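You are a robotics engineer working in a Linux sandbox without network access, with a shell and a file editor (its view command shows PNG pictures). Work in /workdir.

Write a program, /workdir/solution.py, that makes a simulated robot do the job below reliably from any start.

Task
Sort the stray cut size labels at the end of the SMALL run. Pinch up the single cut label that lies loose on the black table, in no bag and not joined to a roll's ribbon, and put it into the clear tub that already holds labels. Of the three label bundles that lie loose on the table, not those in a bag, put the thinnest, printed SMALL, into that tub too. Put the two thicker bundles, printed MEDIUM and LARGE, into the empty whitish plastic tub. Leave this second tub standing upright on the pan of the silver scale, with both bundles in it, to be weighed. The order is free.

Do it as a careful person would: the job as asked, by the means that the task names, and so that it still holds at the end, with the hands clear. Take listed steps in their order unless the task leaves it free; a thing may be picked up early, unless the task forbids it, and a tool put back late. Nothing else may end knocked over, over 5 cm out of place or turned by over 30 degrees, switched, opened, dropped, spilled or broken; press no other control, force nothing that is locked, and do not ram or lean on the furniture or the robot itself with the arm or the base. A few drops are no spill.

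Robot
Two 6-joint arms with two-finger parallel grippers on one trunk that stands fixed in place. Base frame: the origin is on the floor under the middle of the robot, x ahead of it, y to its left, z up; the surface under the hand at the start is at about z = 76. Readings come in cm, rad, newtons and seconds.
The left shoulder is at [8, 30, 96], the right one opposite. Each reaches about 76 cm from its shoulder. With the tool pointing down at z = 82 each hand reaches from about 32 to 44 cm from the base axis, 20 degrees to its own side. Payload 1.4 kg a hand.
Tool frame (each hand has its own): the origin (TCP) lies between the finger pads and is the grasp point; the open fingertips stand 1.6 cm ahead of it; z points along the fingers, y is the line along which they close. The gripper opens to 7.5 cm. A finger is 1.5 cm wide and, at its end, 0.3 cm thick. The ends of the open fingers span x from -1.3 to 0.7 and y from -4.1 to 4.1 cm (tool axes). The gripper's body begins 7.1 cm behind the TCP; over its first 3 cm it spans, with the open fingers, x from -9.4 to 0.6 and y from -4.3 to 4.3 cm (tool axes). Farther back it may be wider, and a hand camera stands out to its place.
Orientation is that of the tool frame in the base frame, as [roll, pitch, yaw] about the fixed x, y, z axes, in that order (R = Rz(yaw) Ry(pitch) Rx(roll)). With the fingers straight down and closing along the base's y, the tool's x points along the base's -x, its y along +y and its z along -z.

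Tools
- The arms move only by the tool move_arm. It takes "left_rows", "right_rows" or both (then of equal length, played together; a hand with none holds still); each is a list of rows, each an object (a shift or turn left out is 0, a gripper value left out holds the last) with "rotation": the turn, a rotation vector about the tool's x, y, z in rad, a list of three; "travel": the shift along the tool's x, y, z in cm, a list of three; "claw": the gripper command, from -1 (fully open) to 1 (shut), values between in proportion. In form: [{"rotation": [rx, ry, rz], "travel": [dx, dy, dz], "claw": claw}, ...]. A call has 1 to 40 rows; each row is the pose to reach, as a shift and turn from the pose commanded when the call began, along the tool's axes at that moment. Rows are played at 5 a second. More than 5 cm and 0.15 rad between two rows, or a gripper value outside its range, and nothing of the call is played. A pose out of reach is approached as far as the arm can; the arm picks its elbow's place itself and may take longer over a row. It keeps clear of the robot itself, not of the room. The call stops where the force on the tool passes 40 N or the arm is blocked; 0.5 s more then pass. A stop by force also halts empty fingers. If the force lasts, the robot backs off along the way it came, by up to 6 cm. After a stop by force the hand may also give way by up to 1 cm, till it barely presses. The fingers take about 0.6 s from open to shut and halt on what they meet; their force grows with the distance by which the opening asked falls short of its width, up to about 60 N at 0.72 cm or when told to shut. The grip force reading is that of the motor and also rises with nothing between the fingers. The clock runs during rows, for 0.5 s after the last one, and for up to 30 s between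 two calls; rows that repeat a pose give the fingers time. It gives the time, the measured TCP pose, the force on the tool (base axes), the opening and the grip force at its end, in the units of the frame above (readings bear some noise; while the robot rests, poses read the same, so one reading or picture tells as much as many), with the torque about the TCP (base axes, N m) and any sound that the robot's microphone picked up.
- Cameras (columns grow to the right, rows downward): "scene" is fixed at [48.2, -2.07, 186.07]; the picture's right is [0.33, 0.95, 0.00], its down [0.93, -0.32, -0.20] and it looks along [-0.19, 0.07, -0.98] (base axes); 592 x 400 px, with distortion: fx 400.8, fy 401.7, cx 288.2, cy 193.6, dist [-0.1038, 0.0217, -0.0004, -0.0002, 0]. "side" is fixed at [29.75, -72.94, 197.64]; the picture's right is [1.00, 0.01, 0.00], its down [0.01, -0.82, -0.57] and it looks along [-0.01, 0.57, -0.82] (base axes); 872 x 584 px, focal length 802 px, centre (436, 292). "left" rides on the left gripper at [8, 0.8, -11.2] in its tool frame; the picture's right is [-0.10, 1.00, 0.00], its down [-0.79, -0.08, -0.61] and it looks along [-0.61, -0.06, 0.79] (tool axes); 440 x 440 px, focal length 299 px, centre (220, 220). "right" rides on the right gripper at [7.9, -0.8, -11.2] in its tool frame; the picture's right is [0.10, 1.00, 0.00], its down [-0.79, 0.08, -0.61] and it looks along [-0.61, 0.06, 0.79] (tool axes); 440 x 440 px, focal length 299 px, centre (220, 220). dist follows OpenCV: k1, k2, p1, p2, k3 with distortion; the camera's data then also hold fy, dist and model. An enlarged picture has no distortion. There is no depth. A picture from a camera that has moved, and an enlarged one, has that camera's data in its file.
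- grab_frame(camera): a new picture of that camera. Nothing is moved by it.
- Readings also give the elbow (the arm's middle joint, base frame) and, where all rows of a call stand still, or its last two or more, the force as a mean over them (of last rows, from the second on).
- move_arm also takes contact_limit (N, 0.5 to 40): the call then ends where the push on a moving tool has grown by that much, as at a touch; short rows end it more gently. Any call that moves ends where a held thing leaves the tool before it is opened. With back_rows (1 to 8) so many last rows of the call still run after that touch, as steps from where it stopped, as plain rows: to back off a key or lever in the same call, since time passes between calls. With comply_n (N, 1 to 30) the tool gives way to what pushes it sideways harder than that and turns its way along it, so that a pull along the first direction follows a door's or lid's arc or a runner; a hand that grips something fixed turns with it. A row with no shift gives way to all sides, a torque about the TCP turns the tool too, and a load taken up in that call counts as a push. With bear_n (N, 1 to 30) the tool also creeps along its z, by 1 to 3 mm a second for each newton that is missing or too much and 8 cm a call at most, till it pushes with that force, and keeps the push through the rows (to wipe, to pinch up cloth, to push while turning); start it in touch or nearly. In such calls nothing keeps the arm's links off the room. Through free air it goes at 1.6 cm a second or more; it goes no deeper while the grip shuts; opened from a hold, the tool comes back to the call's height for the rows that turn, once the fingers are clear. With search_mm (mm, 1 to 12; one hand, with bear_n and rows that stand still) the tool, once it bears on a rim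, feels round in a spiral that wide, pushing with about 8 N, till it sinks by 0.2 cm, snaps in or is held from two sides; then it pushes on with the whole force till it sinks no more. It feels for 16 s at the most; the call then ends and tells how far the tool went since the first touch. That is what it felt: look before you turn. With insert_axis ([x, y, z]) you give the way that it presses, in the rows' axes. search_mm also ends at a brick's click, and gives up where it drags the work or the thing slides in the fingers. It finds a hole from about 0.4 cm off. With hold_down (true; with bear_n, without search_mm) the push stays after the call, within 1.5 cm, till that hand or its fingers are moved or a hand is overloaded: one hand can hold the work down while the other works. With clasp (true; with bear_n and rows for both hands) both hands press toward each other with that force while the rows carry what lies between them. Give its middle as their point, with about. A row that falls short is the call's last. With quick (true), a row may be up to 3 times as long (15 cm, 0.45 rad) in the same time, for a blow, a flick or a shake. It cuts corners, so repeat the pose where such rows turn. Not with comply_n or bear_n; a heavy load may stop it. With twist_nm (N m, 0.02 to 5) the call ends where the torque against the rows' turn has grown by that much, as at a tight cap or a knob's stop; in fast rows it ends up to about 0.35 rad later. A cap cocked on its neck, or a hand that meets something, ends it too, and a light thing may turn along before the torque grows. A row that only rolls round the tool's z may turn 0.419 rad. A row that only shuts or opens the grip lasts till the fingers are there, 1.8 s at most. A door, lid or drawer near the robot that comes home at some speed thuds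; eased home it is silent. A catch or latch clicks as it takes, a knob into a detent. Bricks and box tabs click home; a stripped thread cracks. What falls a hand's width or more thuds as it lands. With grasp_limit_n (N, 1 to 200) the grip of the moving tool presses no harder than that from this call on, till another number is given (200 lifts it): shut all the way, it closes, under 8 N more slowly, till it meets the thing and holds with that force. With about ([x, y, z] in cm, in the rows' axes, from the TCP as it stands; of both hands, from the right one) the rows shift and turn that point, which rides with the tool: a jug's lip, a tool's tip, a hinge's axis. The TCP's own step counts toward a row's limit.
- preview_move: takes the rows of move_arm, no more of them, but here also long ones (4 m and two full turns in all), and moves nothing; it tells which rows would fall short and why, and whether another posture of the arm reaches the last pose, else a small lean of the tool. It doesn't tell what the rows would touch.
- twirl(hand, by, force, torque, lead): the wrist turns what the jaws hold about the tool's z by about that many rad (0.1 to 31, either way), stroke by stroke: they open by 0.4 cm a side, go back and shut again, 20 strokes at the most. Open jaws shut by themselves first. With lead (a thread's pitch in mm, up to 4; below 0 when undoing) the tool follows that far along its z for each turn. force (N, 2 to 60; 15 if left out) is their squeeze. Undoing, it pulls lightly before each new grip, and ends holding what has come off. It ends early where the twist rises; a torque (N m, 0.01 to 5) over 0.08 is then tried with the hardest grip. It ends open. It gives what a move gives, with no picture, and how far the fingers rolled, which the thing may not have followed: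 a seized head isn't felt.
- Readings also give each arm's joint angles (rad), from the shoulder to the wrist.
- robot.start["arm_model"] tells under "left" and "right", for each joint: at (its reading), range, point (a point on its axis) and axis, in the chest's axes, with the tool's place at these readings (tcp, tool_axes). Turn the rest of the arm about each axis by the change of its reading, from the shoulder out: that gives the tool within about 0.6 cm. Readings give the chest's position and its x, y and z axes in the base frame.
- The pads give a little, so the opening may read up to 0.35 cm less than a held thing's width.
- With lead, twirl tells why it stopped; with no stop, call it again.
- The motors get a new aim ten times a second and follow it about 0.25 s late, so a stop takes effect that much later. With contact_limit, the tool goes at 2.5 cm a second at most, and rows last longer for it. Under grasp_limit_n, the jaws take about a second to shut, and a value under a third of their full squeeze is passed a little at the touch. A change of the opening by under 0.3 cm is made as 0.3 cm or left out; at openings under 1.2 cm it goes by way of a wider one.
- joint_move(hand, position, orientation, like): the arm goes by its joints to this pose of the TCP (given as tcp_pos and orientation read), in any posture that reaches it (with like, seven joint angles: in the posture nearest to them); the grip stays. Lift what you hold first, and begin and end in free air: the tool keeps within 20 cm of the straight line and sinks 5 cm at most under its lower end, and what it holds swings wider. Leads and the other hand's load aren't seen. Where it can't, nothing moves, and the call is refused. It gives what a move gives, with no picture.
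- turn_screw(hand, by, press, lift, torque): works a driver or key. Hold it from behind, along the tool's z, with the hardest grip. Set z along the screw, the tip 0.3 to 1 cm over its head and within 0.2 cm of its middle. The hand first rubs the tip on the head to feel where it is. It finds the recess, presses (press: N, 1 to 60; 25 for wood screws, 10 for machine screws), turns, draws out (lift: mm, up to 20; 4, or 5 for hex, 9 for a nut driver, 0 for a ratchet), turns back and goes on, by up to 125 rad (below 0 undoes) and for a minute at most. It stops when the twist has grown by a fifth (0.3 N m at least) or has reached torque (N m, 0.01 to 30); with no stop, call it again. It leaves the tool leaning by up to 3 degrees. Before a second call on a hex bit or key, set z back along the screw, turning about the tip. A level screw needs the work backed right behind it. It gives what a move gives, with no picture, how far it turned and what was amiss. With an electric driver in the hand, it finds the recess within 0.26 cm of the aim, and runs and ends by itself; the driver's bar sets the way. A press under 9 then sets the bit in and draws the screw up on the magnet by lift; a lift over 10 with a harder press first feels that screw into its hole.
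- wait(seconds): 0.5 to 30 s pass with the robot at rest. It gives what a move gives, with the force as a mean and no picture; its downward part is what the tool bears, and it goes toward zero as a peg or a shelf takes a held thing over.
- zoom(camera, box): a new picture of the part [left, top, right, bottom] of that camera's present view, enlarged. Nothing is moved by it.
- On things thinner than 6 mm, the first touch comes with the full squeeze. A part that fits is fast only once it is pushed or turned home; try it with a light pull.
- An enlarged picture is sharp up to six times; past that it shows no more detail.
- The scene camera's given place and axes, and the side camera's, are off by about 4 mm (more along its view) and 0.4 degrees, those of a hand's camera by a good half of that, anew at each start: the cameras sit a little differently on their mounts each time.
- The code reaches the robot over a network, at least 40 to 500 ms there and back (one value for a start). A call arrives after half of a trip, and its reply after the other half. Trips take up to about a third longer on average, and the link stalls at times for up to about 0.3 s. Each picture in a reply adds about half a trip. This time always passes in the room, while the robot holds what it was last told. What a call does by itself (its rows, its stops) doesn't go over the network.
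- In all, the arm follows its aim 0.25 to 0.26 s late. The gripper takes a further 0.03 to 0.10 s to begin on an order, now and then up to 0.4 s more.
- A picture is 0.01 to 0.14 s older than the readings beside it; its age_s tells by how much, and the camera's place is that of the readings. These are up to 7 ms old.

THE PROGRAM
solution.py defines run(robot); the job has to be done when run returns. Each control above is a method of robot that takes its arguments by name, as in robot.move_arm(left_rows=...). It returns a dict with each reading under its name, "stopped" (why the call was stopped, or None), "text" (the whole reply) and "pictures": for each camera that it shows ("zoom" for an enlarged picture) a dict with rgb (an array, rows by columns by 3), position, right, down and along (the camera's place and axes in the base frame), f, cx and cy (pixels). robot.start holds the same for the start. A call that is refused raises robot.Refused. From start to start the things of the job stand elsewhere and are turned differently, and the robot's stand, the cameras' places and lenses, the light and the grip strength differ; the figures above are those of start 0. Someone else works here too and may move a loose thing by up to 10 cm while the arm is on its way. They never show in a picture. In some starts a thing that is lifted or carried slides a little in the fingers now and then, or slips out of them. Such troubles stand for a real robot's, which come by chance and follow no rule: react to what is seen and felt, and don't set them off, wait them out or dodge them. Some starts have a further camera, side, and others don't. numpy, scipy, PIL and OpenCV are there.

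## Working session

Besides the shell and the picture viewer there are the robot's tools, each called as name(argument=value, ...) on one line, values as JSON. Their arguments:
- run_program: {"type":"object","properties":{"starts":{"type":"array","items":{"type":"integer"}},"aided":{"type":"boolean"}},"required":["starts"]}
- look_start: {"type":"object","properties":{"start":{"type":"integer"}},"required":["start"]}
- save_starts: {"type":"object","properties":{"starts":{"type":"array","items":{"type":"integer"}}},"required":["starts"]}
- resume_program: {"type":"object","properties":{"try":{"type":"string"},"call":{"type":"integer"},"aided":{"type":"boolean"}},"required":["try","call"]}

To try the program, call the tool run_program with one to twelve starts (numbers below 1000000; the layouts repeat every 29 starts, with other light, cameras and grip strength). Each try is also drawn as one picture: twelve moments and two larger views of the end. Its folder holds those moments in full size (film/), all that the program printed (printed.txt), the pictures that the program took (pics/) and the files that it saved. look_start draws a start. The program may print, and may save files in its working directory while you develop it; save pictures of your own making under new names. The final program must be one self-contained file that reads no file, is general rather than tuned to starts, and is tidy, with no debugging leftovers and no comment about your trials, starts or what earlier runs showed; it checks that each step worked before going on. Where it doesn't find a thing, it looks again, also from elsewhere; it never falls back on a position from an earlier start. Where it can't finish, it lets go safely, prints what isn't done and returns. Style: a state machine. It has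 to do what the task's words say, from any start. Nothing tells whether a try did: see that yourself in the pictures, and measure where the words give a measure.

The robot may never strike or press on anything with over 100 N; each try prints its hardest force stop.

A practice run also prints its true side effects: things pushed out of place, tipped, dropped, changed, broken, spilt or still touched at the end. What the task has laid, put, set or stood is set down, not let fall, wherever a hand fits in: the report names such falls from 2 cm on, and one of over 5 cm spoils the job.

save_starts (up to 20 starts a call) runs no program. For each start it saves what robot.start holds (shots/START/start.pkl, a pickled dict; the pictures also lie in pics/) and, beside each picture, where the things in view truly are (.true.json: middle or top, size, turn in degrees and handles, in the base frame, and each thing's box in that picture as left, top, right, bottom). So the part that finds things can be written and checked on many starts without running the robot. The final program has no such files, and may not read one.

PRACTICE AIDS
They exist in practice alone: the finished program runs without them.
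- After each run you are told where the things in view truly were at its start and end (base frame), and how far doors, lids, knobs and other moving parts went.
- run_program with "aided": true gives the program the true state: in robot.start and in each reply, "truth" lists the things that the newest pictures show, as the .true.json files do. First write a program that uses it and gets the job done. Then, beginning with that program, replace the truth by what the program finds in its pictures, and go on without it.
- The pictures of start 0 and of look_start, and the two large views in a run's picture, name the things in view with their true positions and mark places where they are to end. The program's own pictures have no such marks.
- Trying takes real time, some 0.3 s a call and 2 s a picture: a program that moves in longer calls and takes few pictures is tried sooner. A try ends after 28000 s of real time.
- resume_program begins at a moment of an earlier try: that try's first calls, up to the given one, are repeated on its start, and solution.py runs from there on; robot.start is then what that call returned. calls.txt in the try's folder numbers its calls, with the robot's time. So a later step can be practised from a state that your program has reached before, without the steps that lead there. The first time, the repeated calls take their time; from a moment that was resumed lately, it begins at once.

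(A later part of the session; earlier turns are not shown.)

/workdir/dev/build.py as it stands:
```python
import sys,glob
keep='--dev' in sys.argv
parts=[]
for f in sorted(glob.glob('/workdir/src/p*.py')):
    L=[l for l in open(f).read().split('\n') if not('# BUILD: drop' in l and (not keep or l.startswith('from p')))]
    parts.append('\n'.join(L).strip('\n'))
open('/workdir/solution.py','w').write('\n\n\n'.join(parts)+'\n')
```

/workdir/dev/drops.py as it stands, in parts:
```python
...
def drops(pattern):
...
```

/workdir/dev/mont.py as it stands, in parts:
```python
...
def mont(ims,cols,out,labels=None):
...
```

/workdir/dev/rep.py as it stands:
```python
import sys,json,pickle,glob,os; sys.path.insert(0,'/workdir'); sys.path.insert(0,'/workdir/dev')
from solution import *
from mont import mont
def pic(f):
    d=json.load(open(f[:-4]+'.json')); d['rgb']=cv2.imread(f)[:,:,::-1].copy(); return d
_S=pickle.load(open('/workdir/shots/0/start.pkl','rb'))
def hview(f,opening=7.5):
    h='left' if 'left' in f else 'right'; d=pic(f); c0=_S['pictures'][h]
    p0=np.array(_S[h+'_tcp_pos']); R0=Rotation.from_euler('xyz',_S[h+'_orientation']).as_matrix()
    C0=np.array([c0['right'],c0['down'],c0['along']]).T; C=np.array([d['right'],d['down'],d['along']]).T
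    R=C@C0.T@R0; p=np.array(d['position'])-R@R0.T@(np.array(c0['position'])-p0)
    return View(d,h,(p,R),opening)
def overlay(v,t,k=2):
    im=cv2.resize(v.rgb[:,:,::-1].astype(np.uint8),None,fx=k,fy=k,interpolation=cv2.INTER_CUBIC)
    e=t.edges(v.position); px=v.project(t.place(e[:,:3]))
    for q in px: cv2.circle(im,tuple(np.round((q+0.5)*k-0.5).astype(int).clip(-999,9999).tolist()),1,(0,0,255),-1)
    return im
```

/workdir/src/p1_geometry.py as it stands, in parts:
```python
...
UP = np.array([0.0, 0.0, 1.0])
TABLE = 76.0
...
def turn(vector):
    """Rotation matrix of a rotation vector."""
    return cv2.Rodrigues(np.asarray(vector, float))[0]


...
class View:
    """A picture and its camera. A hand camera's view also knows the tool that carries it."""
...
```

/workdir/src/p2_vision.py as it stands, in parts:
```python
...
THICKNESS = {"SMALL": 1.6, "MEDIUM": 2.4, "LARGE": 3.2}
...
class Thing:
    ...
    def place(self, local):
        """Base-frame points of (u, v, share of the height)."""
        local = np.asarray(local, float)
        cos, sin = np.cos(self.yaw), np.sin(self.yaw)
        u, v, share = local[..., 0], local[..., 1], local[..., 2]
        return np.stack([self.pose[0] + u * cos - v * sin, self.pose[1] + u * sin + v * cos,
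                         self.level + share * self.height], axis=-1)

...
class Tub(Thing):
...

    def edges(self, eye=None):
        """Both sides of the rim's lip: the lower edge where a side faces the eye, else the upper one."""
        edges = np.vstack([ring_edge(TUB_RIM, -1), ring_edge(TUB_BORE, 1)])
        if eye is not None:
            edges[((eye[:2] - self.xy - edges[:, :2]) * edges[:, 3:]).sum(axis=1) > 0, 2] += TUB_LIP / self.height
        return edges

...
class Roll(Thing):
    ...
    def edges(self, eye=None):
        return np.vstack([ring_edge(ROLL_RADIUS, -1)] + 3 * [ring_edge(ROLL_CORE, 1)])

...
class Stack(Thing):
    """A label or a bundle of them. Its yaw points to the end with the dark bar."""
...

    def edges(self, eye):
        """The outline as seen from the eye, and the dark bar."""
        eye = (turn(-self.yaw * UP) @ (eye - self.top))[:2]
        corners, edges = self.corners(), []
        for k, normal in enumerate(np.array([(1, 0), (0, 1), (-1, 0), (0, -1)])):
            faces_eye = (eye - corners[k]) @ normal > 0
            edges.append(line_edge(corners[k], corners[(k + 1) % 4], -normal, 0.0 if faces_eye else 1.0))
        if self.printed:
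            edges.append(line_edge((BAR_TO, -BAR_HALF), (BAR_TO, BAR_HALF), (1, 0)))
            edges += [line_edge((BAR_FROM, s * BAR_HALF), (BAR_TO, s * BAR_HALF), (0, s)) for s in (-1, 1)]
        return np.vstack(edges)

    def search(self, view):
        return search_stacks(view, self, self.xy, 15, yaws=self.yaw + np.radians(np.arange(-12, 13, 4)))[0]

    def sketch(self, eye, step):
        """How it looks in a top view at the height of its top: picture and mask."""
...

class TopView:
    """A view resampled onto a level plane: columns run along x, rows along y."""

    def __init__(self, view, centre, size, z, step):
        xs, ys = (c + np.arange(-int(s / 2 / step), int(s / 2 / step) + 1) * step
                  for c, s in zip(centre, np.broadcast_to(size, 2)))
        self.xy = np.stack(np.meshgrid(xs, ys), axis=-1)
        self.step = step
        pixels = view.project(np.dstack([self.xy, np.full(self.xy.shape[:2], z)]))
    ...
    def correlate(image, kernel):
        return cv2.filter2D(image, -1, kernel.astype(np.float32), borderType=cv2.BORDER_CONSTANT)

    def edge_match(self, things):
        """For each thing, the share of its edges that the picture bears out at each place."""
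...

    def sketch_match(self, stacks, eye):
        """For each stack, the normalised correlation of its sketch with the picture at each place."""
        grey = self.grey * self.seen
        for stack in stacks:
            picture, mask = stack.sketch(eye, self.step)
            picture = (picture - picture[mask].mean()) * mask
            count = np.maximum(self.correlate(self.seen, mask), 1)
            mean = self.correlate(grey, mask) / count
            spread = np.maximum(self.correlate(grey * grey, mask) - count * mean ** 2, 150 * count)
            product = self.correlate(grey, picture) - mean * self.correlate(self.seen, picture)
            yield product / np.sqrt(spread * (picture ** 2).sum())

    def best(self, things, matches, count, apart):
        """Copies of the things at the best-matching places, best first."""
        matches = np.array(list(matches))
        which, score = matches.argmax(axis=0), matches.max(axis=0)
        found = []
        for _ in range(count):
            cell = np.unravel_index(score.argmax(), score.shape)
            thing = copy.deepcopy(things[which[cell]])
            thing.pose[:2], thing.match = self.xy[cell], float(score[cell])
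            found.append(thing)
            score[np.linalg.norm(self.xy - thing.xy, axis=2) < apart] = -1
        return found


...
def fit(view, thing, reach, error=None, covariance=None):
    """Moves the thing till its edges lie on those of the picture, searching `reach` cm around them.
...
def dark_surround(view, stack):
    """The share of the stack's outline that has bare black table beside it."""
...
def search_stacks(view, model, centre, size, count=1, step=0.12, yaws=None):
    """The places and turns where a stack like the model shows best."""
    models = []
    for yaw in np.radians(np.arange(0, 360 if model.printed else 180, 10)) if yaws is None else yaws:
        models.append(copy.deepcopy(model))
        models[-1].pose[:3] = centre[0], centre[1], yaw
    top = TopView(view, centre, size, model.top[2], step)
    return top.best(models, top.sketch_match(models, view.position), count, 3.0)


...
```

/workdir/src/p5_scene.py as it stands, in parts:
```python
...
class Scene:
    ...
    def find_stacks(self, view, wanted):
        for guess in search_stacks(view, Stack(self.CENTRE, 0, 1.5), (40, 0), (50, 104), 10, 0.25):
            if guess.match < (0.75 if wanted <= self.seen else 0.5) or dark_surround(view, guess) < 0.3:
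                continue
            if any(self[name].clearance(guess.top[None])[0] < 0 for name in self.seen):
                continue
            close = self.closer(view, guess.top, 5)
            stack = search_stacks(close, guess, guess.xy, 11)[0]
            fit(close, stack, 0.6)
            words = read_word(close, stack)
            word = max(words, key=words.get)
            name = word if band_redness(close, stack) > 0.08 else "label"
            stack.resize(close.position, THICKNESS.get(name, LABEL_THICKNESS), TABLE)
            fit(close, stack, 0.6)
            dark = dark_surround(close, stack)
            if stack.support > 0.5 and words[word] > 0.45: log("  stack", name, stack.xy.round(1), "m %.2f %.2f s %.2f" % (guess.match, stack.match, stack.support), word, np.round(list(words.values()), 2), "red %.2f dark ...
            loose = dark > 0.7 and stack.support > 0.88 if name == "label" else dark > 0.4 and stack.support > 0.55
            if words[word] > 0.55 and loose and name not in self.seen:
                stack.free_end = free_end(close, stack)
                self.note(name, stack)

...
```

View /workdir/v/m.png

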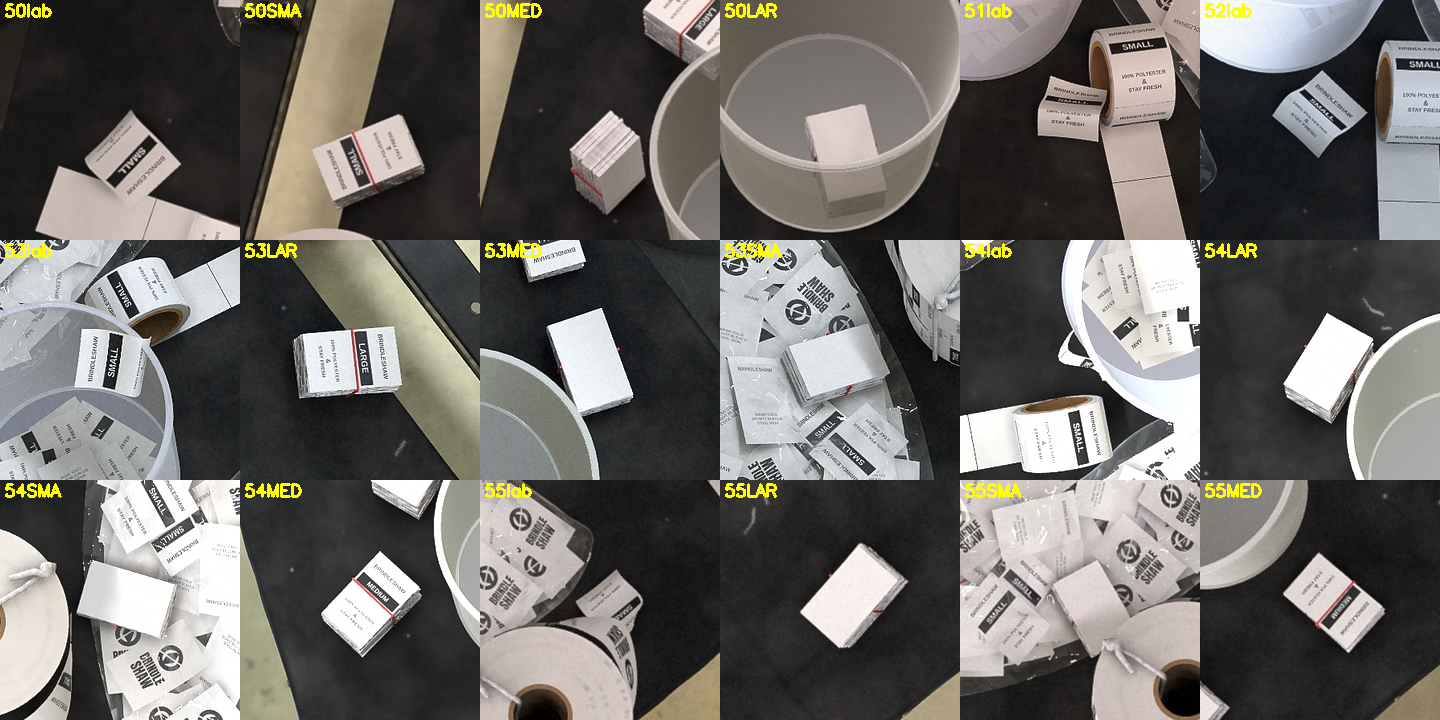

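View /workdir/v/m2.png

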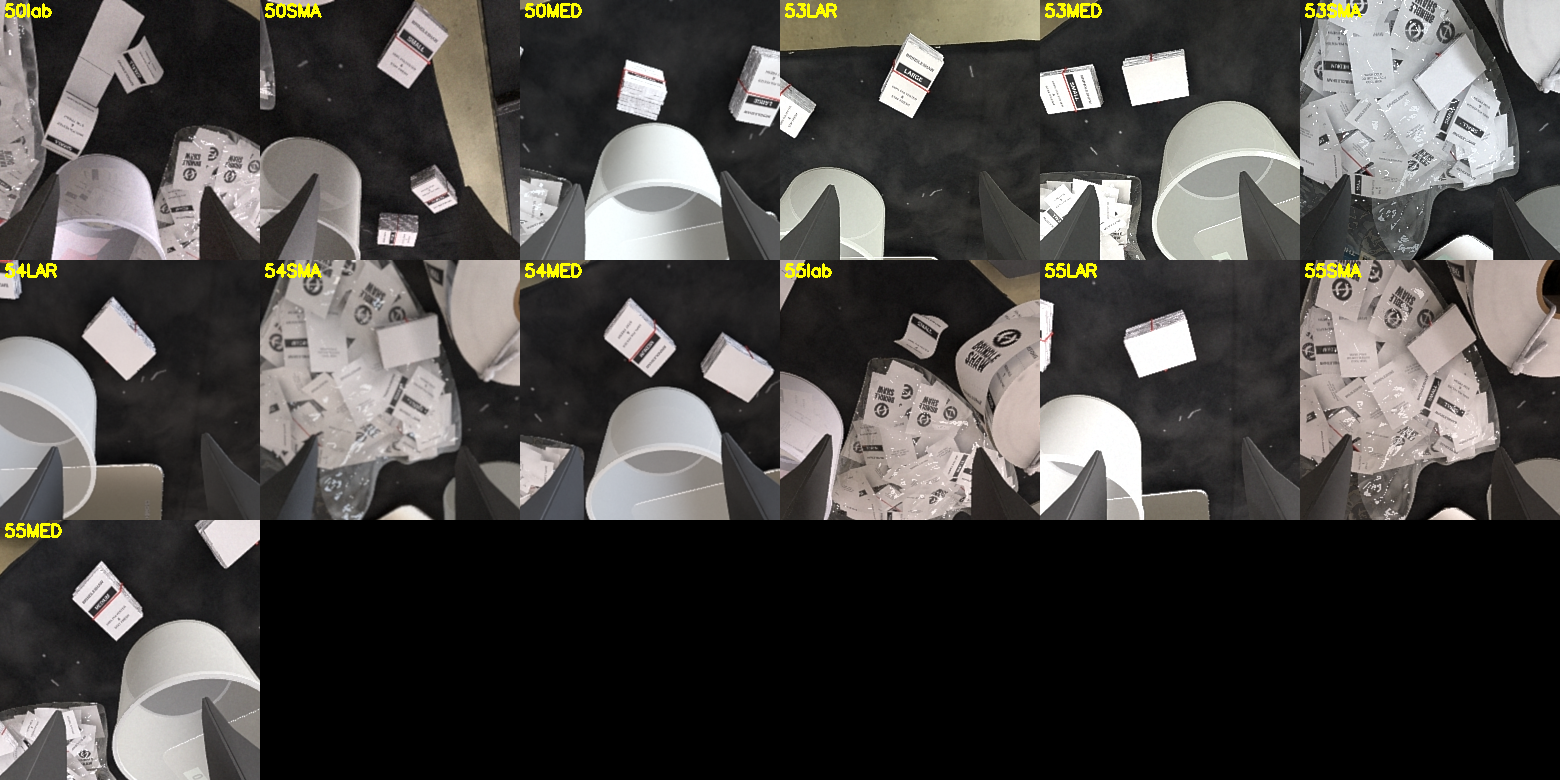

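```bash
cd /workdir && cat > dev/t_diff.py <<'E'
from drops import *
L=list(drops('/workdir/runs/023_*')); ims=[];lab=[]
for x in L:
    b,a=(TopView(View(pic(x[k])),(42,0),(44,96),TABLE+1.5,0.3) for k in('before','after'))
    gain=np.median(a.grey/(b.grey+1)); 
    d=np.abs(a.grey-b.grey)
    c=x['truth']['centre']; m=cv2.GaussianBlur(d,(0,0),4)
    near=np.linalg.norm(a.xy-c[:2],axis=2)<3
    print(x['dir'][-2:],x['item'],'gain %.3f noise %.1f at %.0f'%(gain,np.median(d),m[near].max()),end=' | ')
    im=cv2.cvtColor(np.clip(d*3,0,255).astype(np.uint8),cv2.COLOR_GRAY2BGR)
    r,cc=np.unravel_index(np.linalg.norm(a.xy-c[:2],axis=2).argmin(),d.shape); cv2.circle(im,(int(cc),int(r)),16,(0,0,255),1)
    ims.append(im); lab.append(x['dir'][-2:]+x['item'][:3])
mont(ims,9,'/workdir/v/m.png',lab)
E
cd dev && python3 t_diff.py
```

```text
50 label gain 0.988 noise 0.8 at 104 | 50 SMALL gain 0.988 noise 0.8 at 82 | 50 MEDIUM gain 0.987 noise 0.9 at 126 | 50 LARGE gain 0.987 noise 0.9 at 53 | 51 label gain 1.010 noise 2.1 at 93 | 52 label gain 1.009 noise 2.2 at 112 | 53 label gain 0.990 noise 1.9 at 46 | 53 LARGE gain 0.990 noise 1.9 at 112 | 53 MEDIUM gain 0.990 noise 1.9 at 140 | 53 SMALL gain 0.989 noise 2.1 at 42 | 54 label gain 0.993 noise 0.5 at 42 | 54 LARGE gain 0.993 noise 0.5 at 189 | 54 SMALL gain 0.993 noise 0.6 at 57 | 54 MEDIUM gain 0.993 noise 0.5 at 119 | 55 label gain 0.997 noise 1.9 at 83 | 55 LARGE gain 0.991 noise 1.8 at 159 | 55 SMALL gain 0.991 noise 2.0 at 32 | 55 MEDIUM gain 0.992 noise 1.9 at 98 | 
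```

View /workdir/v/m.png

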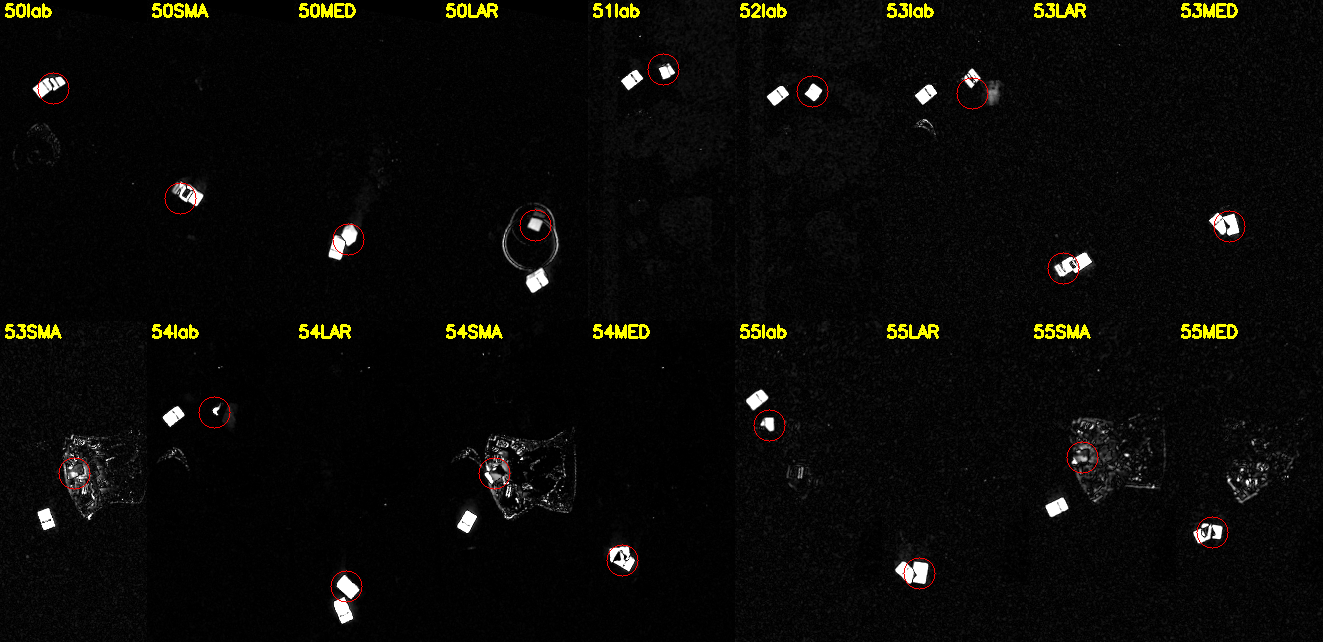

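```bash
cd /workdir && python3 - <<'E'
p='src/p2_vision.py'; s=open(p).read()
s=s.replace('''    def edges(self, eye):
        """The outline as seen from the eye, and the dark bar."""
        eye = (turn(-self.yaw * UP) @ (eye - self.top))[:2]
''','''    def edges(self, eye=None):
        """The outline as seen from the eye (without one, that of the top), and the dark bar."""
        eye = np.zeros(2) if eye is None else (turn(-self.yaw * UP) @ (eye - self.top))[:2]
''')
open(p,'w').write(s)
E
python3 dev/build.py --dev; cat > dev/t_fall.py <<'E'
from drops import *
L=list(drops('/workdir/runs/023_*')); ims=[];lab=[]
def lies(name):
    if name=='label': return [(l,3.5,0.6) for l in (3.0,3.8,4.4,5.0,5.6)]
    t=THICKNESS[name]; return [(5.6,3.5,t),(5.6,t,3.5),(3.5,t,5.6)]
for x in L:
    c=np.array(x['truth']['centre']); v=View(pic(x['zoom']))
    res=[]
    for l,w,h in lies(x['item']):
        models=[Stack(c,y,h,TABLE,l,w,False) for y in np.radians(np.arange(0,180,4))]
        top=TopView(v,c[:2],15,TABLE+h,0.1)
        ms=np.array(list(top.edge_match(models)))*(np.linalg.norm(top.xy-c[:2],axis=2)<3.5)
        s=top.best(models,ms,1,3)[0]; m=s.match
        f=copy.deepcopy(s); fit(v,f,0.5)
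        k=search_stacks(v,s,s.xy,11)[0]; fit(v,k,0.6)
        res.append((m,s,f,k))
    print(x['dir'][-2:],x['item'][:3],x['truth'].get('tilt'),' | '.join('%.2f s%.2f k%.2f/%.2f'%(m,f.support,k.match,k.support) for m,s,f,k in res))
    m,s,f,k=max(res,key=lambda r:r[0]*(r[1].length+r[1].width)**0.3)
    print('      ',(s.xy-c[:2]).round(1),s.length,s.width,'dark %.2f'%dark_surround(v,s))
    ims.append(overlay(v,s,1)[80:320,176:416]); lab.append(x['dir'][-2:]+x['item'][:3])
mont(ims,6,'/workdir/v/m.png',lab)
E
cd dev && python3 t_fall.py
```

```text
50 lab None 0.76 s0.73 k0.67/0.75 | 0.74 s0.91 k0.67/0.72 | 0.57 s0.53 k0.67/0.69 | 0.52 s0.66 k0.69/0.69 | 0.45 s0.61 k0.68/0.89
       [ 0.6 -1.9] 3.8 3.5 dark 0.66
50 SMA 0 0.86 s1.00 k0.67/1.00 | 0.55 s0.57 k0.55/0.50 | 0.51 s0.53 k0.68/0.72
       [ 0.7 -2.1] 5.6 3.5 dark 0.61
50 MED 90 0.42 s0.49 k0.67/0.31 | 0.49 s0.40 k0.56/0.40 | 0.91 s0.89 k0.85/0.89
       [ 0.6 -2.3] 3.5 2.4 dark 1.00
50 LAR 180 0.71 s0.54 k0.66/0.51 | 0.64 s0.54 k0.66/0.50 | 0.84 s0.54 k0.83/0.79
       [ 0.3 -2.2] 3.5 3.2 dark 0.00
51 lab None 0.77 s0.87 k0.72/0.65 | 0.81 s0.59 k0.75/0.67 | 0.63 s0.76 k0.70/0.69 | 0.62 s0.68 k0.72/0.66 | 0.52 s0.64 k0.73/0.69
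       [-2.2 -2.5] 3.8 3.5 dark 0.52
52 lab None 0.79 s0.56 k0.79/0.48 | 0.90 s0.90 k0.86/0.90 | 0.65 s0.65 k0.79/0.65 | 0.61 s0.62 k0.70/0.57 | 0.58 s0.58 k0.63/0.51
       [0.7 0.1] 3.8 3.5 dark 0.95
53 lab None 0.48 s0.56 k0.52/0.52 | 0.51 s0.50 k0.51/0.34 | 0.51 s0.52 k0.48/0.40 | 0.48 s0.63 k0.50/0.43 | 0.46 s0.57 k0.47/0.43
       [2.5 0.4] 4.4 3.5 dark 0.00
53 LAR 0 0.84 s0.99 k0.78/0.99 | 0.73 s0.87 k0.77/0.87 | 0.86 s0.50 k0.80/0.50
       [ 0.8 -0.6] 5.6 3.5 dark 0.62
53 MED 180 0.92 s0.60 k0.87/0.61 | 0.63 s0.52 k0.76/0.34 | 0.63 s0.52 k0.66/0.50
       [ 0.6 -0.5] 5.6 3.5 dark 0.81
53 SMA 159 0.69 s0.88 k0.61/0.88 | 0.51 s0.55 k0.51/0.34 | 0.57 s0.60 k0.76/0.78
       [ 0.4 -0.7] 5.6 3.5 dark 0.25
54 lab None 0.32 s0.38 k0.51/0.40 | 0.33 s0.34 k0.60/0.71 | 0.32 s0.32 k0.53/0.42 | 0.33 s0.38 k0.55/0.35 | 0.34 s0.31 k0.59/0.54
       [-0.2 -0.8] 5.6 3.5 dark 0.01
54 LAR 180 0.90 s0.62 k0.80/0.62 | 0.87 s0.71 k0.81/0.71 | 0.72 s0.67 k0.67/0.67
       [ 0.3 -0.1] 5.6 3.5 dark 0.72
54 SMA 167 0.87 s0.89 k0.69/0.90 | 0.55 s0.50 k0.50/0.61 | 0.70 s0.53 k0.62/0.50
       [0.2 0.2] 5.6 3.5 dark 0.31
54 MED 0 0.93 s0.81 k0.90/0.83 | 0.53 s0.37 k0.76/0.50 | 0.91 s0.52 k0.79/0.74
       [0.2 0. ] 5.6 3.5 dark 1.00
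55 lab None 0.61 s0.69 k0.67/0.69 | 0.56 s0.62 k0.68/0.52 | 0.49 s0.58 k0.62/0.56 | 0.51 s0.56 k0.53/0.44 | 0.42 s0.44 k0.51/0.31
       [-0.2 -0.5] 3.0 3.5 dark 0.69
55 LAR 180 0.96 s1.00 k0.96/1.00 | 0.92 s0.97 k0.97/0.99 | 0.73 s0.52 k0.75/0.50
       [-0.1 -0.3] 5.6 3.5 dark 1.00
55 SMA 171 0.66 s0.82 k0.57/0.82 | 0.49 s0.45 k0.51/0.48 | 0.51 s0.60 k0.59/0.45
       [-0.5 -0.3] 5.6 3.5 dark 0.17
55 MED 0 0.96 s0.81 k0.90/0.81 | 0.50 s0.40 k0.64/0.58 | 0.92 s0.59 k0.81/0.70
       [-0.3 -0.4] 5.6 3.5 dark 1.00
```

View /workdir/v/m.png

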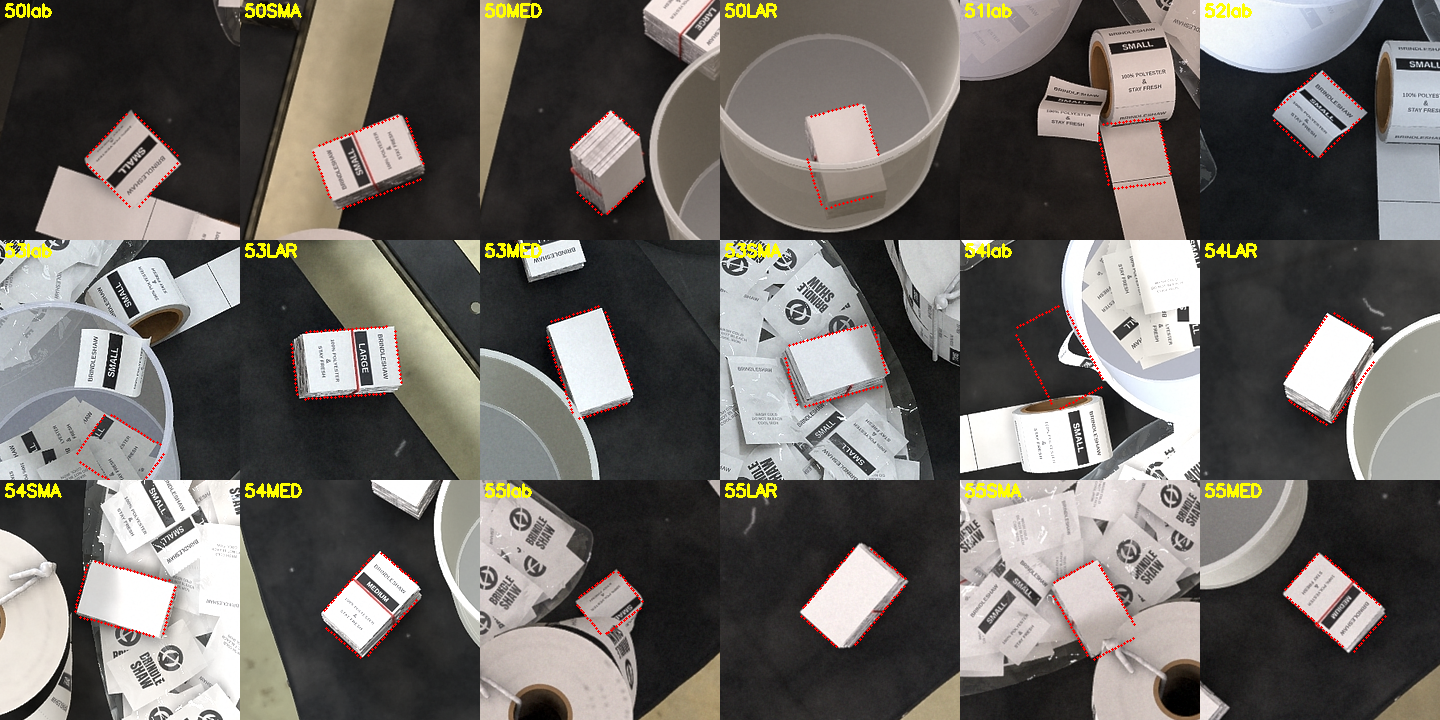

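```bash
cd /workdir && python3 - <<'E'
p='src/p2_vision.py'; s=open(p).read()
s=s.replace('''        return search_stacks(view, self, self.xy, 15, yaws''','''        return search_stacks(view, self, self.xy, 17, yaws''')
s=s.replace('''class TopView:''','''class Askew(Stack):
    """A fallen stack that is creased or lies on other things. It is known by a photo of it and its surroundings."""

    def __init__(self, stack, view):
        super().__init__(stack.xy, stack.yaw, stack.height, stack.level, stack.length, stack.width, printed=False)
        self.view, self.shown_at, self.free_end = view, stack.xy, 0

    def search(self, view):
        top = TopView(view, self.xy, 18, self.top[2], 0.15)
        photo = TopView(self.view, self.shown_at, 9, self.top[2], top.step)
        mask = np.linalg.norm(photo.xy - self.shown_at, axis=2) < 4.5
        soften = lambda picture: cv2.GaussianBlur(picture, (0, 0), 1.5)
        top.grey = soften(top.grey)
        return top.best([self], [top.likeness(soften(photo.grey), mask)], 1, 1.0)[0]


class TopView:''')
old=s[s.index("    def sketch_match("):s.index("    def best(self")]
new='''    def likeness(self, picture, mask):
        """The normalised correlation of the masked picture with this view at each place."""
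        grey, picture = self.grey * self.seen, (picture - picture[mask].mean()) * mask
        count = np.maximum(self.correlate(self.seen, mask), 1)
        mean = self.correlate(grey, mask) / count
        spread = np.maximum(self.correlate(grey * grey, mask) - count * mean ** 2, 150 * count)
        product = self.correlate(grey, picture) - mean * self.correlate(self.seen, picture)
        return product / np.sqrt(spread * (picture ** 2).sum())

'''
s=s.replace(old,new)
s=s.replace("top.best(models, top.sketch_match(models, view.position), count, 3.0)","top.best(models, [top.likeness(*model.sketch(view.position, step)) for model in models], count, 3.0)")
open(p,'w').write(s)
E
python3 dev/build.py --dev; cat > dev/t_fall2.py <<'E'
from drops import *
L=list(drops('/workdir/runs/023_*')); ims=[];lab=[]
def lies(name):
    if name=='label': return [(l,3.5,0.6) for l in (3.0,3.8,4.4,5.0,5.6)]
    t=THICKNESS[name]; return [(5.6,3.5,t),(5.6,t,3.5),(3.5,t,5.6)]
for x in L:
    if not x['hand']: continue
    c=np.array(x['truth']['centre']); v=View(pic(x['zoom']))
    res=[]
    for l,w,h in lies(x['item']):
        models=[Stack(c,y,h,TABLE,l,w,False) for y in np.radians(np.arange(0,180,4))]
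        top=TopView(v,c[:2],15,TABLE+h,0.1)
        ms=np.array(list(top.edge_match(models)))*(np.linalg.norm(top.xy-c[:2],axis=2)<3.5)
        res.append(top.best(models,ms,1,3)[0])
    s=max(res,key=lambda r:r.match*(r.length+r.width)**0.3)
    hv=hview(x['hand'],7.0)
    a=Askew(s,v).search(hv)
    f=copy.deepcopy(a); fit(hv,f,0.8)
    k=s.search(hv); fit(hv,k,0.8)
    print(x['dir'][-2:],x['item'][:3],'photo %.2f'%a.match,(a.xy-c[:2]).round(1),'fit %.2f'%f.support,(f.xy-a.xy).round(1),'sketch %.2f %.2f'%(k.match,k.support),(k.xy-a.xy).round(1))
    ims.append(overlay(hv,a,1)[:200,90:350]); lab.append(x['dir'][-2:]+x['item'][:3])
mont(ims,5,'/workdir/v/m.png',lab)
E
cd dev && python3 t_fall2.py
```

```text
50 lab photo 0.96 [0.1 0.8] fit 0.71 [0.2 0.2] sketch 0.63 0.71 [0.2 0.2]
50 SMA photo 0.93 [-0.9  1.7] fit 0.50 [-0.1  0.5] sketch 0.79 0.50 [-0.1  0.5]
50 MED photo 0.81 [-1.4  0.6] fit 0.50 [ 0.1 -0.1] sketch 0.82 0.96 [ 1.3 -0.9]
53 LAR photo 0.91 [ 0.7 -0.8] fit 0.79 [0.2 0.1] sketch 0.82 0.79 [0.2 0.1]
53 MED photo 0.88 [-0.1 -1.6] fit 1.00 [0.4 0. ] sketch 0.95 1.00 [0.4 0. ]
53 SMA photo 0.84 [0.1 1.7] fit 0.76 [0.3 0.5] sketch 0.72 0.76 [0.3 0.5]
54 LAR photo 0.85 [0.1 0. ] fit 0.86 [ 0.3 -0.4] sketch 0.92 0.86 [ 0.3 -0.4]
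54 SMA photo 0.94 [0.2 1. ] fit 0.76 [0.2 0.2] sketch 0.74 0.76 [0.2 0.2]
54 MED photo 0.98 [ 0.1 -0.3] fit 1.00 [ 0.2 -0.3] sketch 0.88 1.00 [ 0.2 -0.3]
55 lab photo 0.67 [7.1 0.6] fit 0.37 [0.2 0.2] sketch 0.69 0.52 [-6.5  0.6]
55 LAR photo 0.97 [2.3 0. ] fit 1.00 [ 0.3 -0.1] sketch 0.95 1.00 [ 0.3 -0.1]
55 SMA photo 0.66 [0.5 1.5] fit 0.69 [-0.1  0.2] sketch 0.69 0.69 [-0.1  0.2]
55 MED photo 0.94 [ 2.1 -2.2] fit 1.00 [ 0.2 -0.3] sketch 0.87 1.00 [ 0.2 -0.3]
```

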